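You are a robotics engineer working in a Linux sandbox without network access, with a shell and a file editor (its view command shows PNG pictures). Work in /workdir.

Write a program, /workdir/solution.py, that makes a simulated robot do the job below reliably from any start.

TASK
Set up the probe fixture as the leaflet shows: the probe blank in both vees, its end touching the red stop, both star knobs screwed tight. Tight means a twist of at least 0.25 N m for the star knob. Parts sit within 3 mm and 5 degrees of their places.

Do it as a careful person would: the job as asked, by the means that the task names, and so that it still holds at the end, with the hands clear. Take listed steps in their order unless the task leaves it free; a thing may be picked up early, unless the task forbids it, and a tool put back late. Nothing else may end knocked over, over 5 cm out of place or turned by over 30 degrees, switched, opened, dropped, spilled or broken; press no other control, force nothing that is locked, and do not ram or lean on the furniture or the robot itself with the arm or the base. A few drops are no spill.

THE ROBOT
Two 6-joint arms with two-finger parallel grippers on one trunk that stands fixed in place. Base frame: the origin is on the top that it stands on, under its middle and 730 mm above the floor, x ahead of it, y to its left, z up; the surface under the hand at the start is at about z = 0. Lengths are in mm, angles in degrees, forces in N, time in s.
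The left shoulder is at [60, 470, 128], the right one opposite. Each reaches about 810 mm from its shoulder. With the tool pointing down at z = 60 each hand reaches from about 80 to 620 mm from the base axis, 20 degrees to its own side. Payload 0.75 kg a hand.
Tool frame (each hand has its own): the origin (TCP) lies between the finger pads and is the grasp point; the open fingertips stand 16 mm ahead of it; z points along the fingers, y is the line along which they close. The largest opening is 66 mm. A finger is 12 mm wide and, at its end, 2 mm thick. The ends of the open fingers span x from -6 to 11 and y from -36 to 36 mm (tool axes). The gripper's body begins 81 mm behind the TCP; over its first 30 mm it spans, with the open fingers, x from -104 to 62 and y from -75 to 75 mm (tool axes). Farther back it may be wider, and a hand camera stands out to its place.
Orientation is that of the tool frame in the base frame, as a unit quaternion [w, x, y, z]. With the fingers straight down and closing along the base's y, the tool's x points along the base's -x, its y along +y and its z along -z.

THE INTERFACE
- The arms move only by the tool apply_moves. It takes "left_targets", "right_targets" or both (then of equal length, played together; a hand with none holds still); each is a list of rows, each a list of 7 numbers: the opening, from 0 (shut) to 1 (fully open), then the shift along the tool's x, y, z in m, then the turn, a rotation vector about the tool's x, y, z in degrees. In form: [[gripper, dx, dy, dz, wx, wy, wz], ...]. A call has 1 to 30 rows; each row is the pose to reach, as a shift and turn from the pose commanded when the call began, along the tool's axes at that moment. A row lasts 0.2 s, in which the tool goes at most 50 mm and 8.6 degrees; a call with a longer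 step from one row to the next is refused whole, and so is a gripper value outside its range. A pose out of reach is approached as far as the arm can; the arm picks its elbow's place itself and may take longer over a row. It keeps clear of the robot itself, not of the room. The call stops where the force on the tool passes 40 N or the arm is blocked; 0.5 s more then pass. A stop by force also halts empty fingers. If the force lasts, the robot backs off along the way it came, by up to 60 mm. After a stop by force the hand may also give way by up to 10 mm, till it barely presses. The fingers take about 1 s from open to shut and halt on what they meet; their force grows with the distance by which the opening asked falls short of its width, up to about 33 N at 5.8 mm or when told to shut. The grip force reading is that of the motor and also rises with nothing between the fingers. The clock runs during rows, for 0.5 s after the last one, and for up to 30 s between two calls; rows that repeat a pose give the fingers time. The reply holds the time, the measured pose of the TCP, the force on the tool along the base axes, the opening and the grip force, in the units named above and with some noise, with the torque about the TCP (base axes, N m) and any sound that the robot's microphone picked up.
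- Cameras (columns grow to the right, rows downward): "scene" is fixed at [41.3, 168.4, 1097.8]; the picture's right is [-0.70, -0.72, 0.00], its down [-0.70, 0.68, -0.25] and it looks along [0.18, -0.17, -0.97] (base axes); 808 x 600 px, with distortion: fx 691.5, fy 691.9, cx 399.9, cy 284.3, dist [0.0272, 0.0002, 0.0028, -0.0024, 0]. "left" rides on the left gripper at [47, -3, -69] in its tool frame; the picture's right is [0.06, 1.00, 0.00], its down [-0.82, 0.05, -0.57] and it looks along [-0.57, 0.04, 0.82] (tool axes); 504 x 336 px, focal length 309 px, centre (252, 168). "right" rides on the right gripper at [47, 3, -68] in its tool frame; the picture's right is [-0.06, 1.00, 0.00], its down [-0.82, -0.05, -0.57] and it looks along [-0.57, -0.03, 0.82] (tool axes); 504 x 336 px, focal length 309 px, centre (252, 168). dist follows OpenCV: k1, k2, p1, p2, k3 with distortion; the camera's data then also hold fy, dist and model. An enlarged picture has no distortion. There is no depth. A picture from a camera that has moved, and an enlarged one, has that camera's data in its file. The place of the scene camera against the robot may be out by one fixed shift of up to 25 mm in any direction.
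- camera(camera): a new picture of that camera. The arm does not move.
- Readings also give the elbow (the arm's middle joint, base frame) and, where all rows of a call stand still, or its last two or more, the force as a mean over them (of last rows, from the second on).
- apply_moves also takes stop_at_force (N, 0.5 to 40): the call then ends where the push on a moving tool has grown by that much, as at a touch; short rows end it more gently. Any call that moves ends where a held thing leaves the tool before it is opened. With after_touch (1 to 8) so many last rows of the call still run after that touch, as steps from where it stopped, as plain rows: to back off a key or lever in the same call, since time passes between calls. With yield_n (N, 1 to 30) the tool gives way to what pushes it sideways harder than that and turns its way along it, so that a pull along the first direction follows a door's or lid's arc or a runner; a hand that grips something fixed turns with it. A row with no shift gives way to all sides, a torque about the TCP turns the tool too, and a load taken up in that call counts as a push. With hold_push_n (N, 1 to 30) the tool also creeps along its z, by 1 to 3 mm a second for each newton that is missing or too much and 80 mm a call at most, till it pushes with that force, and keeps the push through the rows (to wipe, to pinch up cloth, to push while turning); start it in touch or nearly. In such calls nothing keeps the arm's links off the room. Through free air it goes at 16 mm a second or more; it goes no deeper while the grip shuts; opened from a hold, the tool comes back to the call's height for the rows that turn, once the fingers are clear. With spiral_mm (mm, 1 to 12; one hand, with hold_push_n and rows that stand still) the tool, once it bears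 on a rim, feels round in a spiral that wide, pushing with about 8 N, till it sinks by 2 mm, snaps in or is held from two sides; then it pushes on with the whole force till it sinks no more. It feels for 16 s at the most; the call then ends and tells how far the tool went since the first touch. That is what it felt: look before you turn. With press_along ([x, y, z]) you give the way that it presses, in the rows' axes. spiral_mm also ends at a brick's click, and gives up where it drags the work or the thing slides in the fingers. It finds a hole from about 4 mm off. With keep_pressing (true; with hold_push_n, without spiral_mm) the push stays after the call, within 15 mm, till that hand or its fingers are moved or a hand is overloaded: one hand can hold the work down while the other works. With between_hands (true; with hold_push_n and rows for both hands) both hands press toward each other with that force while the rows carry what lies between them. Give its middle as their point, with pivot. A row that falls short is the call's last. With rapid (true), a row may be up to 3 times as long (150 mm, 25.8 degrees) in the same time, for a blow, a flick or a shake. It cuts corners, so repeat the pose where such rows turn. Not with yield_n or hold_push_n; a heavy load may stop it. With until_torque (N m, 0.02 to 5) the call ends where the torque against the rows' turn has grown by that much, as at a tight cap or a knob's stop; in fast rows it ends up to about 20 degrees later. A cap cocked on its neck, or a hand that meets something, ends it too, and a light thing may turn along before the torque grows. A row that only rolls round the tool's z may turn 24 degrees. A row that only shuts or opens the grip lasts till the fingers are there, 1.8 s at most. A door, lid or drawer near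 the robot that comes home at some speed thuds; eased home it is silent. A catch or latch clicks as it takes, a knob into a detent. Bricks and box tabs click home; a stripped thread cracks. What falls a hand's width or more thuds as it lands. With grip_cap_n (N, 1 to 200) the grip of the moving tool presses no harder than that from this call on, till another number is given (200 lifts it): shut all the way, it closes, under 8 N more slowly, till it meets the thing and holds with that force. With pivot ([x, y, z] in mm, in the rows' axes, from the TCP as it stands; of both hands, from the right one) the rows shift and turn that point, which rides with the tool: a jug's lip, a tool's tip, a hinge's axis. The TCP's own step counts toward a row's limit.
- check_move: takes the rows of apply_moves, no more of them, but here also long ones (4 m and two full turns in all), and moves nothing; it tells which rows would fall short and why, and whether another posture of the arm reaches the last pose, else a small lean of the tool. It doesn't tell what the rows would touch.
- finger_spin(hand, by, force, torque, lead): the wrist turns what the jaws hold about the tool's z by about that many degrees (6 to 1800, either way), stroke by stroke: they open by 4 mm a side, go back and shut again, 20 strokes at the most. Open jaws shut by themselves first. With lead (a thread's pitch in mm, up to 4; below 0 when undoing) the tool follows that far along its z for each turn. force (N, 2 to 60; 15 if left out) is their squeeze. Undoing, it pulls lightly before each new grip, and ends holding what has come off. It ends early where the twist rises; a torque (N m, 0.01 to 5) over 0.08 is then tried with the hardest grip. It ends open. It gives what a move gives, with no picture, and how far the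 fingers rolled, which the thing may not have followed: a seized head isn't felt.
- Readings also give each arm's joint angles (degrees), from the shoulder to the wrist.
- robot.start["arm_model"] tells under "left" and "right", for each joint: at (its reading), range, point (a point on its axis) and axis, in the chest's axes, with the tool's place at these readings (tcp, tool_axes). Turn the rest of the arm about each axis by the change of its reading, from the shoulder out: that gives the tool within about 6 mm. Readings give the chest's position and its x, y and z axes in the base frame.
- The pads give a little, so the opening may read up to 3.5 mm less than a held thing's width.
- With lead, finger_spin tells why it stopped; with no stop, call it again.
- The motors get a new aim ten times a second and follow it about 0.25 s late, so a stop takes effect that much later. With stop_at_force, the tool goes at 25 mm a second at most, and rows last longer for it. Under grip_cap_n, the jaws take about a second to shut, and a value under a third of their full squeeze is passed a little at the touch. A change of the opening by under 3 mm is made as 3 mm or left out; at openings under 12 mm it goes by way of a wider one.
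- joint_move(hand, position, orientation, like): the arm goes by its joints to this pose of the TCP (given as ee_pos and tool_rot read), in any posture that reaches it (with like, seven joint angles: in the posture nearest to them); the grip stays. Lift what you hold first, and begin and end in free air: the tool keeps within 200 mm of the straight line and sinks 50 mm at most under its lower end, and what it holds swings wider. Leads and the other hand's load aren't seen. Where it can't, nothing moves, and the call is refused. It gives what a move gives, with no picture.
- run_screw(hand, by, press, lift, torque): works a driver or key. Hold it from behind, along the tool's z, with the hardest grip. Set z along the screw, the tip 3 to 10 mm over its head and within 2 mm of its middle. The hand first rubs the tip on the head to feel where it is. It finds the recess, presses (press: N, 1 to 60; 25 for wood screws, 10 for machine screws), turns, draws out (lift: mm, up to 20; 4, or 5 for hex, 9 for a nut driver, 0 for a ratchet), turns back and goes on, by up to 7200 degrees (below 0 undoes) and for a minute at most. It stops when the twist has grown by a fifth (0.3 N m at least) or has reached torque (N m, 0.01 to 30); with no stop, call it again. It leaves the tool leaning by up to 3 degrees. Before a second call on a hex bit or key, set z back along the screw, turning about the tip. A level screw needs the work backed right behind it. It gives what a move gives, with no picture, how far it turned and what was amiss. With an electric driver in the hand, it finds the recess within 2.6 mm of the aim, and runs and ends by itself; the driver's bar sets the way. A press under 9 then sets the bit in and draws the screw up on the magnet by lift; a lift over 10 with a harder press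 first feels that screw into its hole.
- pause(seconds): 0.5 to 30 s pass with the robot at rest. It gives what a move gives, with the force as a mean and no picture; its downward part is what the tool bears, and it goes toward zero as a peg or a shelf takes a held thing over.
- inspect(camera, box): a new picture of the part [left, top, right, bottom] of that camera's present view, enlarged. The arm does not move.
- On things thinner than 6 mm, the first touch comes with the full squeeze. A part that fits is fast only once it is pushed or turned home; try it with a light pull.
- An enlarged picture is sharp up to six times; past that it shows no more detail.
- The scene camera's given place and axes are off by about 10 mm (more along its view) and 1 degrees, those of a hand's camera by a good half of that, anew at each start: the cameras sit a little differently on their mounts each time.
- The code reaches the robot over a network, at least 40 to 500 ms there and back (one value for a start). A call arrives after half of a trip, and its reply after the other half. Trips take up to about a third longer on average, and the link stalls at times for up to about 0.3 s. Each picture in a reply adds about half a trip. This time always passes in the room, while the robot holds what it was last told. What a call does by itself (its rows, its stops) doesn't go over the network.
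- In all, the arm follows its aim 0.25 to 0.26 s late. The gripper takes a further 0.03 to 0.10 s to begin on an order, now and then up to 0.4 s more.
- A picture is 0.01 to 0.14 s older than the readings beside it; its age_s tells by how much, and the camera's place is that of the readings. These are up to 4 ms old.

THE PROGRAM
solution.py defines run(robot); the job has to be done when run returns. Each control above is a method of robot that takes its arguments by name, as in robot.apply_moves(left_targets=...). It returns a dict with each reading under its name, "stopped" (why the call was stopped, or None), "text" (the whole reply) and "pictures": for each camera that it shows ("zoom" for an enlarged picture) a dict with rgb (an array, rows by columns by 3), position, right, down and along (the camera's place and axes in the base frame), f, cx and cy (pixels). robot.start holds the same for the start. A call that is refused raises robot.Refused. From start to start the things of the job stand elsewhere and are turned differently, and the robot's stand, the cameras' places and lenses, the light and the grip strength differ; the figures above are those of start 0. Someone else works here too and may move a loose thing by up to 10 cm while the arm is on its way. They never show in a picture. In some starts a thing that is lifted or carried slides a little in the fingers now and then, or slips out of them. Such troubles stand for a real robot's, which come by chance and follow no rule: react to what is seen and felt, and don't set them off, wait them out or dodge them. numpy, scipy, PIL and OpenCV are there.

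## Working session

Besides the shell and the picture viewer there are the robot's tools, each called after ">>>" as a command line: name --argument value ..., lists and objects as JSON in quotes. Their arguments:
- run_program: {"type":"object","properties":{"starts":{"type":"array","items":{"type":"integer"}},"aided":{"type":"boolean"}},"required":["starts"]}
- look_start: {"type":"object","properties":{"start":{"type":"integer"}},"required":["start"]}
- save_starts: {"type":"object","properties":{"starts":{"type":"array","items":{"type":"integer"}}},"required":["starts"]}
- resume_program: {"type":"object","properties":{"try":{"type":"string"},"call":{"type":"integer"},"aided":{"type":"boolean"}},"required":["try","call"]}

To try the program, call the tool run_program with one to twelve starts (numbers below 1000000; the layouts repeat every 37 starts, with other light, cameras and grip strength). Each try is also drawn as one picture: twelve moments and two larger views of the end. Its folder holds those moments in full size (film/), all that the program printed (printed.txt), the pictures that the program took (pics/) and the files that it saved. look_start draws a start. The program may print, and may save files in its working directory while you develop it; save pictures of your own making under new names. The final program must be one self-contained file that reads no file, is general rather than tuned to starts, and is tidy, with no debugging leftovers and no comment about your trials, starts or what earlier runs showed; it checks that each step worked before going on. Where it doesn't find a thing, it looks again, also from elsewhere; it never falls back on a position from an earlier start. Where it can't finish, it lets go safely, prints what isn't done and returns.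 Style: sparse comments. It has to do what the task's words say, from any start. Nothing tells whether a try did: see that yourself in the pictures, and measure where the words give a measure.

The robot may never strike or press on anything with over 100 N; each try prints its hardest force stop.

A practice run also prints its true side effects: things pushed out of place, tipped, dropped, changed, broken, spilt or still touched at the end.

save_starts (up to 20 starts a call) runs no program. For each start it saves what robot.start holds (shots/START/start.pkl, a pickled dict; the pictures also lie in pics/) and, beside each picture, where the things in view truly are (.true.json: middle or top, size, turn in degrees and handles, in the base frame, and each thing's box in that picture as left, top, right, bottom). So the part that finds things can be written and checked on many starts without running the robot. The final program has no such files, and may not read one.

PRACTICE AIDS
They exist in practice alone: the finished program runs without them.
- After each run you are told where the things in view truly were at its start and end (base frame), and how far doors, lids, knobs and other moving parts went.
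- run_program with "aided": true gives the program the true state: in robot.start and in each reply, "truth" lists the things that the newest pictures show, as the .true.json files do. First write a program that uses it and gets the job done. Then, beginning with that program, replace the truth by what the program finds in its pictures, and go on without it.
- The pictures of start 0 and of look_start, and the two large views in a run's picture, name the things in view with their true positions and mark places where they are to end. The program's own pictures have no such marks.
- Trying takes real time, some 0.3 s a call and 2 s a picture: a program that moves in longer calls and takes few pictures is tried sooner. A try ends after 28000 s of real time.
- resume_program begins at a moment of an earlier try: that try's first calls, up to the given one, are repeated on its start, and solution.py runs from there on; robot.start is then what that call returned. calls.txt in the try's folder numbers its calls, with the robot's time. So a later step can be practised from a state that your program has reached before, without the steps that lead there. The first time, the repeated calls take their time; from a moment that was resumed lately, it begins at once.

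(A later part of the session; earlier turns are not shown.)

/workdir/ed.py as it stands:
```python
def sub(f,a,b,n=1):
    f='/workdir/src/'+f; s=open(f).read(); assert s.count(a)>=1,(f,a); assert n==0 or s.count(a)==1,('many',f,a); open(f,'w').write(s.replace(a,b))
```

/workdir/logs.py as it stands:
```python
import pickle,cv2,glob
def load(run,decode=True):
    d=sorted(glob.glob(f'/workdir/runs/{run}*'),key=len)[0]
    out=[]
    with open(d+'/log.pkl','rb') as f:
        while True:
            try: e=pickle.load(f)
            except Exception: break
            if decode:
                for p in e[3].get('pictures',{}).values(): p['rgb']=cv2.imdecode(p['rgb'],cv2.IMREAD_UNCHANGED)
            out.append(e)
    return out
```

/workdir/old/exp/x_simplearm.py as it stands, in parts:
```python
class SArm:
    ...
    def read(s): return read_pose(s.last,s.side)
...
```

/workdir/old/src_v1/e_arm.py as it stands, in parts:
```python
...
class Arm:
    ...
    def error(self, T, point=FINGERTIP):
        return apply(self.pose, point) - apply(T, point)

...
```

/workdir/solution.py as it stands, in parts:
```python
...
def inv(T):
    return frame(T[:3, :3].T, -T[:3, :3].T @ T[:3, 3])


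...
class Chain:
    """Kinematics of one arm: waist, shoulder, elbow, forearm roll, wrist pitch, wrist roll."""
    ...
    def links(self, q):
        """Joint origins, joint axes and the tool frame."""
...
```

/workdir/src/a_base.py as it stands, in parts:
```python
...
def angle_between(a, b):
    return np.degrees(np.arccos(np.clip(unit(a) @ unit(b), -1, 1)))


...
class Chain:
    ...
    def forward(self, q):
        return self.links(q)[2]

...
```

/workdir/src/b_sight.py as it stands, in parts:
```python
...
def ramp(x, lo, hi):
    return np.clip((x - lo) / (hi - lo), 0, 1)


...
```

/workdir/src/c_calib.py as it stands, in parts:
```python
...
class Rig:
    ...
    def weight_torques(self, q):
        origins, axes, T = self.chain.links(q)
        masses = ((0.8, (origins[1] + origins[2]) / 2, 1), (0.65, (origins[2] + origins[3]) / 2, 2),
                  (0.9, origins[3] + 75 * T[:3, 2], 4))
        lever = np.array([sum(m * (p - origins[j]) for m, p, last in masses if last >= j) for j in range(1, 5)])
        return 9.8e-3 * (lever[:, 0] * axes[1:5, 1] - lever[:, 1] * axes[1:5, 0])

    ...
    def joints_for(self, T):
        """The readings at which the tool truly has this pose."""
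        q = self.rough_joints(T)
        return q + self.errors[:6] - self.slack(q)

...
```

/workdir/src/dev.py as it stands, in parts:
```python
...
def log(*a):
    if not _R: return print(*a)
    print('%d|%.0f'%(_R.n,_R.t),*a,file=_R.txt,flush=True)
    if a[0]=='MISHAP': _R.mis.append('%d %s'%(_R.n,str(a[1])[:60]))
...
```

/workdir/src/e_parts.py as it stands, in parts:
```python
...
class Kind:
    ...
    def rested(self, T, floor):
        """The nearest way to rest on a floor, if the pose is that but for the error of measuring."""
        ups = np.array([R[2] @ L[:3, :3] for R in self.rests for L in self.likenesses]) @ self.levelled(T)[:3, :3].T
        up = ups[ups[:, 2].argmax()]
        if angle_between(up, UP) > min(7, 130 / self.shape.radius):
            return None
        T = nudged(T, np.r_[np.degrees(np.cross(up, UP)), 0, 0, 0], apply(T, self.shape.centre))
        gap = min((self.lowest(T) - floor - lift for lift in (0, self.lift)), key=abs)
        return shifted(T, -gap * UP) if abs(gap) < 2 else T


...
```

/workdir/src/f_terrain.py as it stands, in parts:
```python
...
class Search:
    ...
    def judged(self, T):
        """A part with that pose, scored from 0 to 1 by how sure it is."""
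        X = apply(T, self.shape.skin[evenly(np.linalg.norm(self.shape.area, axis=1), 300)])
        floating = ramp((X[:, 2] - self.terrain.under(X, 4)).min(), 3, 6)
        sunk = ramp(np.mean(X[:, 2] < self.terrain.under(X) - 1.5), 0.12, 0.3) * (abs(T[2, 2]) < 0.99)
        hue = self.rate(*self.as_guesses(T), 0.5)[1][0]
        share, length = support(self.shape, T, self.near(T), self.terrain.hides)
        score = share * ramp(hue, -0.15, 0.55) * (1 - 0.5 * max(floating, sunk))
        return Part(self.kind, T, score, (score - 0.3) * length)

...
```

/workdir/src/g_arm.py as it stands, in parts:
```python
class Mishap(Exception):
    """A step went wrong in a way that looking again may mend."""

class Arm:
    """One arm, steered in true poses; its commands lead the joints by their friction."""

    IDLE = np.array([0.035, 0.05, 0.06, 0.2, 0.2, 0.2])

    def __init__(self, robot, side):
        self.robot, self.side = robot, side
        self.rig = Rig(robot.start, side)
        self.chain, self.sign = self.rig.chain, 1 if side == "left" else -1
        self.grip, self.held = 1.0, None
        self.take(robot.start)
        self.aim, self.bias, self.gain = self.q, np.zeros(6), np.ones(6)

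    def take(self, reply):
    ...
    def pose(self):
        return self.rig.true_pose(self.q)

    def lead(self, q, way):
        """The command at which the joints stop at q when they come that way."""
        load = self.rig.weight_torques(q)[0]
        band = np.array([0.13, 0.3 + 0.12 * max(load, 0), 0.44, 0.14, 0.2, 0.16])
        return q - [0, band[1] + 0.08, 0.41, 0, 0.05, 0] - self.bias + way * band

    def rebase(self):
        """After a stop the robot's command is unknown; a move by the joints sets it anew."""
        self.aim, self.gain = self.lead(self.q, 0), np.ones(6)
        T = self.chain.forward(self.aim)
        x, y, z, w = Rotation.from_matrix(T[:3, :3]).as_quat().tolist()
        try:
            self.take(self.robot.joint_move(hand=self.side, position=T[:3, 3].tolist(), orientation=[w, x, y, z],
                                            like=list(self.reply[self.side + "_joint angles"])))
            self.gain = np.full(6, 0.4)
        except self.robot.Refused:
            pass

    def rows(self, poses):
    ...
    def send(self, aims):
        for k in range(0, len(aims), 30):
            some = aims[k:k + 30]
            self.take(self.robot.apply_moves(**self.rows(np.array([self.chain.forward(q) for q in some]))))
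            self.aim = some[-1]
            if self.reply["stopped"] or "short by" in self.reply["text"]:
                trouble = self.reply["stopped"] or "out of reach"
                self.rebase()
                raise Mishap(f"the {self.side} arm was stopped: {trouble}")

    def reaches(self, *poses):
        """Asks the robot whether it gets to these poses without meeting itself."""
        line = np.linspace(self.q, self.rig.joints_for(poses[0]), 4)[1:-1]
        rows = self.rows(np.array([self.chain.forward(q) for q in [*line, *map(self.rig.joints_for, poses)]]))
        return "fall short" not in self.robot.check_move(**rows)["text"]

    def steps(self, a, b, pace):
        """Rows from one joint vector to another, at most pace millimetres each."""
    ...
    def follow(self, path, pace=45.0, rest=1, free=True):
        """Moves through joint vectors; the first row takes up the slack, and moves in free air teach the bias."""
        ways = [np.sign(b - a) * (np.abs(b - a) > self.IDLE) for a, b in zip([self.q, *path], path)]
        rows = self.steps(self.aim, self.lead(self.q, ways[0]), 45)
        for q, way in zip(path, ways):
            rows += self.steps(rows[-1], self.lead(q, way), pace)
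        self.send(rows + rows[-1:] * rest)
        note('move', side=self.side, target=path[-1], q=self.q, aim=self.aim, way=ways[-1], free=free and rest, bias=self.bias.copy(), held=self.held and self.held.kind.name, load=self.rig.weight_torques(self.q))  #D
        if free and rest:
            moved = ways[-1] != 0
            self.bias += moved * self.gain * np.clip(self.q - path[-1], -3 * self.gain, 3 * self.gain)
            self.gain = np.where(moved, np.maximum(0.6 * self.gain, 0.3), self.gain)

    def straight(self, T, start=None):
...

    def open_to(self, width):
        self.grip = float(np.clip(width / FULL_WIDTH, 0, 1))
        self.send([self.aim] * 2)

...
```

```bash
cd /workdir && python - <<'E'
from logs import load
import numpy as np
for run in ('012_start7','013_start7','014_start7'):
    try: L=load(run,False)
    except Exception as e: print(run,e); continue
    for n,name,kw,r in L:
        if name=='finger_spin':
            print(run,n,kw,r['time_s'],r['stopped'],[l for l in r['text'].split('\n') if 'rolled' in l or 'stroke' in l], r['left_ee_pos'],r['left_ft_force'],r['left_width'])
E
ls runs/013_start7 runs/014_start7; cat runs/014_start7/printed.txt | head -30; grep -n "finger_spin" runs/012_start7/calls.txt | cut -c1-200
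```

```text
012_start7 867 {'hand': 'left', 'by': 1800, 'lead': 1.25, 'torque': 0.4} 1391.9 None ['fingers rolled: 1050.0', 'strokes: 7'] [223.1, 81.4, 93.7] [-1.0, 1.5, -1.3] 59.4
012_start7 868 {'hand': 'left', 'by': 1800, 'lead': 1.25, 'torque': 0.4} 1467.5 None ['fingers rolled: 858.0', 'strokes: 7'] [221.3, 81.3, 71.8] [-0.4, 1.1, 0.4] 58.4
012_start7 869 {'hand': 'left', 'by': 1800, 'lead': 1.25, 'torque': 0.4} 1480.8 the twist at the wrist rose to the torque asked for ['fingers rolled: 0.0', 'strokes: 2'] [220.0, 78.8, 71.8] [1.0, 0.4, -0.5] 55.4
012_start7 884 {'hand': 'left', 'by': 1800, 'lead': 1.25, 'torque': 0.4} 1531.1 the twist at the wrist rose to the torque asked for ['fingers rolled: 264.0', 'strokes: 4'] [220.4, 80.3, 91.4] [-0.7, -0.2, 0.8] 59.0
012_start7 945 {'hand': 'left', 'by': 1800, 'lead': 1.25, 'torque': 0.4} 1689.8 None ['fingers rolled: 1050.0', 'strokes: 7'] [320.3, 103.2, 95.7] [-0.3, -0.1, -0.7] 58.4
012_start7 946 {'hand': 'left', 'by': 1800, 'lead': 1.25, 'torque': 0.4} 1754.8 None ['fingers rolled: 910.0', 'strokes: 6'] [319.3, 104.5, 93.0] [-0.4, 1.2, -0.4] 58.4
012_start7 947 {'hand': 'left', 'by': 1800, 'lead': 1.25, 'torque': 0.4} 1792.2 the twist at the wrist rose to the torque asked for ['fingers rolled: 226.0', 'strokes: 4'] [321.1, 102.3, 92.3] [1.0, -1.9, 0.3] 58.6
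runs/013_start7:
calls.txt
film
film.png
log.pkl
log.txt
pics
printed.txt
solution.py

runs/014_start7:
calls.txt
film
film.png
log.pkl
log.txt
pics
printed.txt
solution.py
t 179 cpu 3 MB 158 []
867:867 1391.9 s finger_spin
868:868 1467.5 s finger_spin
869:869 1480.8 s finger_spin
884:884 1531.1 s finger_spin
945:945 1689.8 s finger_spin
946:946 1754.8 s finger_spin
947:947 1792.2 s finger_spin
```

```bash
cd /workdir && export OMP_NUM_THREADS=1 && cat > an_kf.py <<'E'
import sys,itertools
from logs import load
exec(open('solution.py').read())
data=[]
for run in sys.argv[1:]:
    L=load(run,False); start=L[0][3]
    for s in ('left','right'):
        ch=Chain(start['arm_model'][s],np.array(start['chest position'])); rows=[]; last=None
        for n,name,kw,r in L:
            if name=='joint_move' and kw['hand']==s: rows.append(None)
            if name=='note:move' and kw['side']==s:
                kw['last']=last; last=kw['q']
                o,a,T=ch.links(kw['q']); kw['J']=np.radians(np.cross(a,T[:3,3]-o)).T
                rows.append(kw)
        data.append(rows)
def trial(noise,drift,swap,spread):
    E=[];O=[]
    for rows in data:
        x=np.zeros(12); P=np.diag(np.r_[[0.3]*6,[spread]*6]**2); held=None
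        for k in rows:
            if k is None: P[:6,:6]+=0.02**2*np.eye(6); continue
            if k['held']!=held: P[:6,:6]+=np.diag(np.array([0,swap,swap/2,0,swap/2,0])**2); held=k['held']
            if not k['free'] or k['last'] is None: continue
            ld=k['load']; way=k['way']
            centre=np.array([0,0.19+0.17*ld[0],0.4,0,0.02+0.45*ld[3],0]); band=np.array([0.135,0.465+0.095*abs(ld[0]),0.45,0.14,0.2,0.2])
            far=np.abs(k['q']-k['last']).max()
            P[:6,:6]+=np.eye(6)*drift**2*min(far/30,1)
            H=np.hstack([np.eye(6),-np.diag(way*band)])
            e=(k['q']-k['aim'])-(centre-way*band+H@x); m=way!=0
            if far<8 and m[1:3].all():
                E.append(k['J']@(e*m)); O.append(k['J']@((k['q']-k['target'])*m))
            H=H[m]; S=H@P@H.T+noise**2*np.eye(m.sum()); K=P@H.T@np.linalg.inv(S); lim=2.5*np.sqrt(np.diag(S))
            x=x+K@np.clip(e[m],-lim,lim); P=P-K@H@P
    return np.sqrt(np.mean(np.square(E),0)),np.sqrt(np.mean(np.square(O),0)),len(E),x
for a in itertools.product([0.12],[0.01,0.03,0.06],[0.03,0.12],[0.05,0.2]): print(a,*trial(*a))
E
python an_kf.py 012_start7 012_start18
```

```text
(0.12, 0.01, 0.03, 0.05) [0.58 0.65 1.55] [0.57 0.65 1.6 ] 302 [-0.01  0.06 -0.04  0.05 -0.08 -0.03 -0.03  0.06  0.09 -0.01 -0.04 -0.06]
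(0.12, 0.01, 0.03, 0.2) [0.58 0.64 1.58] [0.57 0.65 1.6 ] 302 [-0.01  0.06 -0.04  0.04 -0.08 -0.03 -0.13  0.06  0.13 -0.04 -0.09 -0.16]
(0.12, 0.01, 0.12, 0.05) [0.58 0.62 1.4 ] [0.57 0.65 1.6 ] 302 [-0.01  0.07 -0.1   0.05 -0.06 -0.03 -0.03  0.05  0.09 -0.01 -0.03 -0.06]
(0.12, 0.01, 0.12, 0.2) [0.58 0.59 1.43] [0.57 0.65 1.6 ] 302 [-0.01  0.07 -0.09  0.04 -0.06 -0.03 -0.13  0.06  0.12 -0.04 -0.08 -0.16]
(0.12, 0.03, 0.03, 0.05) [0.56 0.61 1.48] [0.57 0.65 1.6 ] 302 [ 0.03  0.04 -0.06  0.05 -0.11 -0.02 -0.03  0.06  0.09 -0.01 -0.03 -0.07]
(0.12, 0.03, 0.03, 0.2) [0.56 0.6  1.52] [0.57 0.65 1.6 ] 302 [ 0.02  0.04 -0.05  0.05 -0.11 -0.02 -0.13  0.06  0.13 -0.04 -0.07 -0.18]
(0.12, 0.03, 0.12, 0.05) [0.56 0.6  1.39] [0.57 0.65 1.6 ] 302 [ 0.03  0.04 -0.07  0.05 -0.1  -0.02 -0.03  0.06  0.09 -0.01 -0.03 -0.07]
(0.12, 0.03, 0.12, 0.2) [0.56 0.58 1.43] [0.57 0.65 1.6 ] 302 [ 0.02  0.04 -0.06  0.05 -0.1  -0.02 -0.13  0.06  0.12 -0.04 -0.07 -0.18]
(0.12, 0.06, 0.03, 0.05) [0.55 0.6  1.43] [0.57 0.65 1.6 ] 302 [ 0.06 -0.01 -0.01  0.03 -0.16  0.   -0.03  0.06  0.09 -0.01 -0.03 -0.07]
(0.12, 0.06, 0.03, 0.2) [0.54 0.58 1.47] [0.57 0.65 1.6 ] 302 [ 0.05 -0.01 -0.01  0.03 -0.15 -0.   -0.14  0.06  0.13 -0.05 -0.07 -0.19]
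(0.12, 0.06, 0.12, 0.05) [0.54 0.59 1.38] [0.57 0.65 1.6 ] 302 [ 0.06 -0.01 -0.02  0.03 -0.16  0.   -0.03  0.06  0.09 -0.01 -0.03 -0.07]
(0.12, 0.06, 0.12, 0.2) [0.54 0.57 1.41] [0.57 0.65 1.6 ] 302 [ 0.05 -0.01 -0.01  0.03 -0.15 -0.   -0.14  0.06  0.12 -0.05 -0.07 -0.19]
```

```bash
cd /workdir && export OMP_NUM_THREADS=1 && cat >> an_kf.py <<'E'
E
sed -i 's/return np.sqrt(np.mean(np.square(E),0)),np.sqrt(np.mean(np.square(O),0)),len(E),x/return np.array(E),np.array(O),I/; s/E=\[\];O=\[\]/E=[];O=[];I=[]/; s/O.append(k\[.J.\]@((k\[.q.\]-k\[.target.\])\*m))/O.append(k["J"]@((k["q"]-k["target"])*m)); I.append((k["held"],k["side"],e,way,k["target"]-k["last"],k["load"][0]))/; /^for a in/d' an_kf.py && cat >> an_kf.py <<'E'
E,O,I=trial(0.12,0.04,0.15,0.1)
print(np.percentile(np.abs(E),[50,68,90,97],axis=0)); print(np.percentile(np.abs(O),[50,68,90,97],axis=0))
for k in np.argsort(-np.abs(E[:,2]))[:25]: print(k,E[k],O[k],*I[k])
E
python an_kf.py 012_start7 012_start18
```

```text
[[0.32 0.36 0.67]
 [0.5  0.56 1.12]
 [0.91 0.92 2.14]
 [1.23 1.35 3.58]]
[[0.34 0.4  0.87]
 [0.52 0.62 1.34]
 [0.98 1.11 2.84]
 [1.26 1.43 3.89]]
183 [0.84 0.74 5.23] [0.95 0.22 3.89] star knob right [-0.07 -0.05 -0.86 -0.19  0.73  0.17] [-0. -1.  1.  1. -1. -1.] [-0.   -0.08  1.04  0.52 -1.72 -0.59] 8.456608559945007
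221 [-0.93 -0.25 -5.04] [-0.98 -0.46 -4.58] vee block left [-0.09  1.1  -1.22 -0.14  0.89 -0.08] [ 1. -1.  1.  0. -1.  0.] [ 0.19 -1.12  2.34  0.   -2.1   0.  ] 8.97990131021554
111 [-0.45 -0.13 -4.91] [-0.27  0.29 -3.53] strap clamp right [ 0.04  0.38  0.2  -0.04 -0.19  0.08] [-1.  1. -1.  0.  1.  0.] [-0.07  0.06 -1.88  0.    1.67  0.  ] 8.604352911993873
291 [0.98 0.22 4.71] [0.94 0.36 4.19] None right [-0.09 -0.29 -0.38  0.02  0.35 -0.16] [ 1. -1.  1. -0. -1. -1.] [ 0.11 -0.13  7.71 -0.08 -7.63 -1.16] 8.5377267036826
289 [-0.33  0.93  4.64] [-0.17  1.14  4.15] None right [ 0.06 -0.22 -0.5  -0.07  0.36 -0.03] [ 1. -1.  1.  0. -1. -1.] [ 0.07 -0.08  7.52  0.05 -7.46 -0.81] 8.546540455479908
117 [-0.71 -0.57 -4.56] [-0.46 -0.76 -5.08] strap clamp right [ 0.05  0.08  0.65  0.05 -0.46 -0.46] [ 1. -1. -1.  0.  1.  0.] [ 0.08 -0.29 -0.57  0.    0.72  0.  ] 8.764572854001127
222 [-0.88  0.18 -4.45] [-0.47  0.   -3.24] vee block left [-0.04  0.53 -0.21 -0.1   0.19 -0.06] [ 1. -1.  1.  1. -1.  0.] [ 0.08 -1.12  2.68  0.23 -2.24  0.  ] 8.951611137065365
95 [-0.37 -0.55 -3.96] [-0.02 -0.04 -3.15] strap clamp right [-0.01  0.43  0.02  0.06  0.02 -0.09] [ 0. -1. -1.  0.  1. -0.] [ 0.06 -3.19 -4.02 -0.24  7.28  0.28] 7.820436323646078
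261 [-0.85 -0.82 -3.61] [ 0.12 -0.05 -1.87] end stop right [ 0.02  0.14  0.33 -0.04 -0.06  0.15] [-1.  1.  1.  0. -1. -1.] [-0.15  0.35  0.79  0.   -1.55 -0.41] 8.924085638747291
263 [-1.23 -0.83 -3.58] [-0.66 -0.32 -2.39] end stop right [ 0.05 -0.13  0.88  0.02 -0.54  0.1 ] [ 1.  1.  1.  0. -1.  0.] [ 0.06  0.11  0.84  0.   -1.21  0.  ] 8.91144443813809
118 [ 0.16 -0.56 -3.56] [ 0.31 -0.33 -3.2 ] strap clamp right [ 0.    0.11  0.4  -0.1  -0.32 -0.23] [ 1. -1. -1. -1.  1.  1.] [ 0.14 -0.05 -0.95 -0.29  0.82  0.67] 8.769263096715276
229 [ 0.36 -0.54  3.41] [ 0.23 -0.35  3.37] None left [-0.05 -0.02 -0.61 -0.04  0.45 -0.09] [-0. -1. -1. -0.  1.  0.] [-0.02 -1.34 -6.09  0.06  7.18  0.  ] 8.444446182096316
129 [ 0.15 -0.81 -3.06] [ 0.06 -0.85 -3.6 ] washer right [-0.04 -0.17  0.89  0.11 -0.68  0.08] [ 1.  1.  1.  0. -1.  0.] [ 0.06  0.06  0.6   0.   -0.71  0.  ] 8.580992418272881
102 [-0.31 -0.38 -2.99] [-0.05 -0.06 -2.72] strap clamp right [-0.05  0.35 -0.04  0.07  0.08 -0.23] [ 0. -1. -1. -0.  1.  1.] [ 0.05 -3.3  -3.94 -0.28  7.05  1.37] 7.783281384880539
33 [ 0.62 -0.94  2.95] [ 1.2  -1.82  4.87] None left [ 0.06 -0.09 -0.42  0.08  0.26 -0.07] [-0. -1. -1.  0.  1. -0.] [ 0.04 -2.88 -4.09 -0.08  6.82 -0.1 ] 7.191245740495562
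133 [0.11 0.36 2.95] [-0.19 -0.25  1.07] washer right [ 0.    0.06 -0.67 -0.04  0.54  0.32] [ 0. -1.  1.  0. -1. -1.] [ 0.02 -0.47  1.86  0.   -1.96 -0.3 ] 8.893365954101311
126 [ 0.83 -0.36  2.72] [ 0.76 -0.91  0.76] washer right [-0.09 -0.06 -0.41  0.07  0.45  0.05] [-1. -1.  1.  0. -1. -1.] [-0.05 -0.35  1.45  0.   -1.54 -0.41] 8.585786883915281
81 [-0.5  -0.11  2.72] [-0.64 -0.1   3.38] None right [ 0.02 -0.27  0.05  0.11  0.13  0.03] [-0. -1. -1. -1.  1.  1.] [ 0.03 -0.87 -6.42 -1.42  6.89  3.13] 9.15753704486872
108 [-0.03 -0.11 -2.61] [-0.08 -0.29 -1.84] strap clamp right [ 0.    0.05  0.4  -0.05 -0.4   0.07] [-0. -1.  1.  0. -1. -1.] [-0.02 -0.6   2.19  0.   -1.85 -0.23] 8.569602288196938
89 [ 0.34 -0.19  2.6 ] [ 0.67 -0.6   2.85] None right [-0.04 -0.06 -0.39  0.02  0.45 -0.31] [ 1. -1.  1.  0. -1. -1.] [ 0.14 -0.17  7.56  0.02 -7.37 -0.92] 8.430207888556122
233 [-1.52  0.74 -2.57] [-0.96  0.45 -3.68] probe blank left [-0.09  0.06  0.36  0.04 -0.05 -0.14] [ 1.  1.  1.  0. -1.  1.] [ 0.09  0.53  0.74  0.   -0.83  0.48] 8.516861100771507
110 [-0.64 -0.42 -2.55] [-0.72 -0.59 -2.35] strap clamp right [ 0.05 -0.1   0.67  0.07 -0.51  0.23] [-1.  1.  1.  0. -1. -1.] [-0.06  0.11  0.72  0.   -0.87 -0.27] 8.57764737814675
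295 [-0.18 -0.82 -2.53] [-0.3  -1.34 -3.52] strap clamp right [-0.05  0.11  0.3   0.01 -0.18 -0.05] [-0. -1. -1. -0.  1.  0.] [ 0.02 -2.86 -4.3  -0.03  7.27  0.03] 8.090027574051915
105 [-0.17 -0.58 -2.5 ] [-0.24 -0.81 -3.54] strap clamp right [-0.01  0.08  0.31  0.06 -0.15 -0.13] [-0. -1.  1.  0. -1. -1.] [-0.01 -0.28  1.54  0.   -1.26 -0.28] 8.576584786332715
106 [-0.29 -0.56 -2.47] [-0.8  -0.51 -2.84] strap clamp right [ 0.01 -0.23  0.9   0.   -0.73  0.  ] [-1. -1.  1.  0. -1.  0.] [-0.05 -0.13  0.94  0.   -1.16  0.  ] 8.560306525879463
```

```bash
cd /workdir && cp -r src old/src_1330 && python - <<'E'
from ed import sub
# ---- arm
sub('g_arm.py','''class Arm:
    """One arm, steered in true poses; its commands lead the joints by their friction."""

    IDLE = np.array([0.035, 0.05, 0.06, 0.2, 0.2, 0.2])
''','''class OutOfReach(Mishap):
    """The arm did not get to a pose."""


class Friction:
    """How far an arm's joints trail their command; offsets and the dead bands' sizes are learnt on the way."""

    NOISE = 0.12

    def __init__(self, rig):
        self.rig, self.learnt, self.doubt = rig, np.zeros(12), np.diag([0.3] * 6 + [0.12] * 6) ** 2

    def model(self, q, way):
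        load = self.rig.weight_torques(q)
        middle = np.array([0, 0.19 + 0.17 * load[0], 0.4, 0, 0.02 + 0.45 * load[3], 0])
        drag = -way * np.array([0.135, 0.465 + 0.095 * abs(load[0]), 0.45, 0.14, 0.2, 0.2])
        return middle + drag, np.hstack([np.eye(6), np.diag(drag)])

    def lead(self, q, way):
        """The command at which the joints stop at q when they come that way."""
        lag, slopes = self.model(q, way)
        return q - lag - slopes @ self.learnt

    def unsettle(self, spread):
        self.doubt[:6, :6] += np.eye(6) * np.square(spread)

    def learn(self, q, way, error):
        H = self.model(q, way)[1][way != 0]
        S = H @ self.doubt @ H.T + self.NOISE ** 2 * np.eye(len(H))
        gain, most = self.doubt @ H.T @ np.linalg.inv(S), 2.5 * np.sqrt(np.diag(S))
        self.learnt += gain @ np.clip(error[way != 0], -most, most)
        self.doubt -= gain @ H @ self.doubt


class Arm:
    """One arm, steered in true poses; its commands lead the joints by their friction."""

    IDLE = np.array([0.06, 0.06, 0.09, 0.2, 0.2, 0.2])
    NEW_LOAD = np.array([0, 0.15, 0.08, 0, 0.08, 0])
''')
sub('g_arm.py','''        self.aim, self.bias, self.gain = self.q, np.zeros(6), np.ones(6)
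''','''        self.aim, self.friction = self.q, Friction(self.rig)
''')
sub('g_arm.py','''    def lead(self, q, way):
        """The command at which the joints stop at q when they come that way."""
        load = self.rig.weight_torques(q)[0]
        band = np.array([0.13, 0.3 + 0.12 * max(load, 0), 0.44, 0.14, 0.2, 0.16])
        return q - [0, band[1] + 0.08, 0.41, 0, 0.05, 0] - self.bias + way * band

''','')
sub('g_arm.py','''        self.aim, self.gain = self.lead(self.q, 0), np.ones(6)
''','''        self.aim = self.friction.lead(self.q, np.zeros(6))
''')
sub('g_arm.py','''            self.gain = np.full(6, 0.4)
        except self.robot.Refused:
            pass
''','''            self.friction.unsettle(0.06)
        except self.robot.Refused:
            log('REBASE refused')  #D
            self.friction.unsettle(1.0)
''')
sub('g_arm.py','''                trouble = self.reply["stopped"] or "out of reach"
                self.rebase()
                raise Mishap(f"the {self.side} arm was stopped: {trouble}")

    def reaches(self, *poses):
        """Asks the robot whether it gets to these poses without meeting itself."""
        line = np.linspace(self.q, self.rig.joints_for(poses[0]), 4)[1:-1]
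        rows = self.rows(np.array([self.chain.forward(q) for q in [*line, *map(self.rig.joints_for, poses)]]))
        return "fall short" not in self.robot.check_move(**rows)["text"]
''','''                stop = self.reply["stopped"]
                log('SHORT', [l for l in self.reply['text'].split('\\n') if 'short by' in l][:1], self.q, self.reply[self.side + '_ft_force'])  #D
                self.rebase()
                raise Mishap(f"the {self.side} arm was stopped: {stop}") if stop else OutOfReach(f"the {self.side} arm fell short")

    def check_reach(self, T):
        """Asks the robot whether it gets to a pose nearby without meeting itself."""
        rows = self.rows(self.chain.forward(self.friction.lead(self.rig.joints_for(T), np.zeros(6)))[None])
        if "fall short" in self.robot.check_move(**rows)["text"]:
            raise OutOfReach(f"the {self.side} arm would fall short")
''')
sub('g_arm.py','''        """Moves through joint vectors; the first row takes up the slack, and moves in free air teach the bias."""
        ways = [np.sign(b - a) * (np.abs(b - a) > self.IDLE) for a, b in zip([self.q, *path], path)]
        rows = self.steps(self.aim, self.lead(self.q, ways[0]), 45)
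        for q, way in zip(path, ways):
            rows += self.steps(rows[-1], self.lead(q, way), pace)
''','''        """Moves through joint vectors; the first row takes up the slack, and moves in free air teach the friction."""
        ways = [np.sign(b - a) * (np.abs(b - a) > self.IDLE) for a, b in zip([self.q, *path], path)]
        rows = self.steps(self.aim, self.friction.lead(self.q, ways[0]), 45)
        for q, way in zip(path, ways):
            rows += self.steps(rows[-1], self.friction.lead(q, way), pace)
        self.friction.unsettle(0.05 * min(np.abs(path[-1] - self.q).max() / 30, 1) ** 0.5)
''')
sub('g_arm.py','''bias=self.bias.copy()''','''bias=self.friction.learnt.copy()''')
sub('g_arm.py','''            moved = ways[-1] != 0
            self.bias += moved * self.gain * np.clip(self.q - path[-1], -3 * self.gain, 3 * self.gain)
            self.gain = np.where(moved, np.maximum(0.6 * self.gain, 0.3), self.gain)
''','''            self.friction.learn(path[-1], ways[-1], self.q - path[-1])
''')
sub('g_arm.py','''    def open_to(self, width):''','''    def hold(self, load):
        self.held = load
        self.friction.unsettle(self.NEW_LOAD)

    def open_to(self, width):''')
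# ---- parts
sub('e_parts.py','if abs(gap) < 2 else T','if abs(gap) < 2 + self.shape.radius / 50 else T')
sub('f_terrain.py','''        score = share * ramp(hue, -0.15, 0.55) * (1 - 0.5 * max(floating, sunk))
''','''        askew = min(angle_between(T[2, :3], R[2] @ L[:3, :3]) for R in self.kind.rests for L in self.kind.likenesses[::6]) > 7 and not self.kind.round
        score = share * ramp(hue, -0.15, 0.55) * (1 - 0.5 * max(floating, sunk))
''')
E
python - <<'E'
from ed import sub
sub('f_terrain.py','''        askew = min(angle_between(T[2, :3], R[2] @ L[:3, :3]) for R in self.kind.rests for L in self.kind.likenesses[::6]) > 7 and not self.kind.round
        score = share * ramp(hue, -0.15, 0.55) * (1 - 0.5 * max(floating, sunk))
''','''        score = share * ramp(hue, -0.15, 0.55) * (1 - 0.5 * max(floating, sunk)) * (0.92 if self.kind.rested(T, 0) is None else 1)
''')
E
python - <<'E'
from logs import load
L=load('012_start7',False)
for n,name,kw,r in L:
    if n==869 and name=='finger_spin': print({k:v for k,v in r.items() if k!='pictures'})
E
```

```text
{'stopped': 'the twist at the wrist rose to the torque asked for', 'text': 'time_s: 1480.8\nleft_ee_pos: [220.0, 78.8, 71.8]\nleft_tool_rot: [0.018, 0.87, 0.492, -0.022]\nleft_ft_force: [1.0, 0.4, -0.5]\nleft_mean force: [0.3, -0.45, -0.04]\nleft_ft_torque: [-0.02, 0.01, 0.0]\nleft_width: 55.4\nleft_gripper_force: 0.0\nleft_joint angles: [66.7, 16.6, 0.0, 98.6, 2.5, 62.5, -55.5]\nleft_elbow: [115.7, 339.0, 399.0]\nright_ee_pos: [323.2, -436.4, 222.3]\nright_tool_rot: [0.02, -0.016, 0.999, -0.029]\nright_ft_force: [-0.2, -0.5, 0.8]\nright_mean force: [-0.08, 0.15, -0.16]\nright_ft_torque: [0.07, 0.01, -0.02]\nright_width: 65.9\nright_gripper_force: 0.1\nright_joint angles: [10.1, -18.9, 0.0, 110.7, -3.7, 86.5, 8.4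]\nright_elbow: [20.1, -476.8, 430.8]\nchest position: [-0.2, -0.2, 128.1]\nchest axes: [[1.0, 0.0, 0.0], [0.0, 1.0, 0.0], [0.0, 0.0, 1.0]]\nfingers rolled: 0.0\nstrokes: 2\nstopped: the twist at the wrist rose to the torque asked for', 'time_s': 1480.8, 'left_ee_pos': [220.0, 78.8, 71.8], 'left_tool_rot': [0.018, 0.87, 0.492, -0.022], 'left_ft_force': [1.0, 0.4, -0.5], 'left_mean force': [0.3, -0.45, -0.04], 'left_ft_torque': [-0.02, 0.01, 0.0], 'left_width': 55.4, 'left_gripper_force': 0.0, 'left_joint angles': [66.7, 16.6, 0.0, 98.6, 2.5, 62.5, -55.5], 'left_elbow': [115.7, 339.0, 399.0], 'right_ee_pos': [323.2, -436.4, 222.3], 'right_tool_rot': [0.02, -0.016, 0.999, -0.029], 'right_ft_force': [-0.2, -0.5, 0.8], 'right_mean force': [-0.08, 0.15, -0.16], 'right_ft_torque': [0.07, 0.01, -0.02], 'right_width': 65.9, 'right_gripper_force': 0.1, 'right_joint angles': [10.1, -18.9, 0.0, 110.7, -3.7, 86.5, 8.4], 'right_elbow': [20.1, -476.8, 430.8], 'chest position': [-0.2, -0.2, 128.1], 'chest axes': [[1.0, 0.0, 0.0], [0.0, 1.0, 0.0], [0.0, 0.0, 1.0]], 'fingers rolled': 0.0, 'strokes': 2}
```

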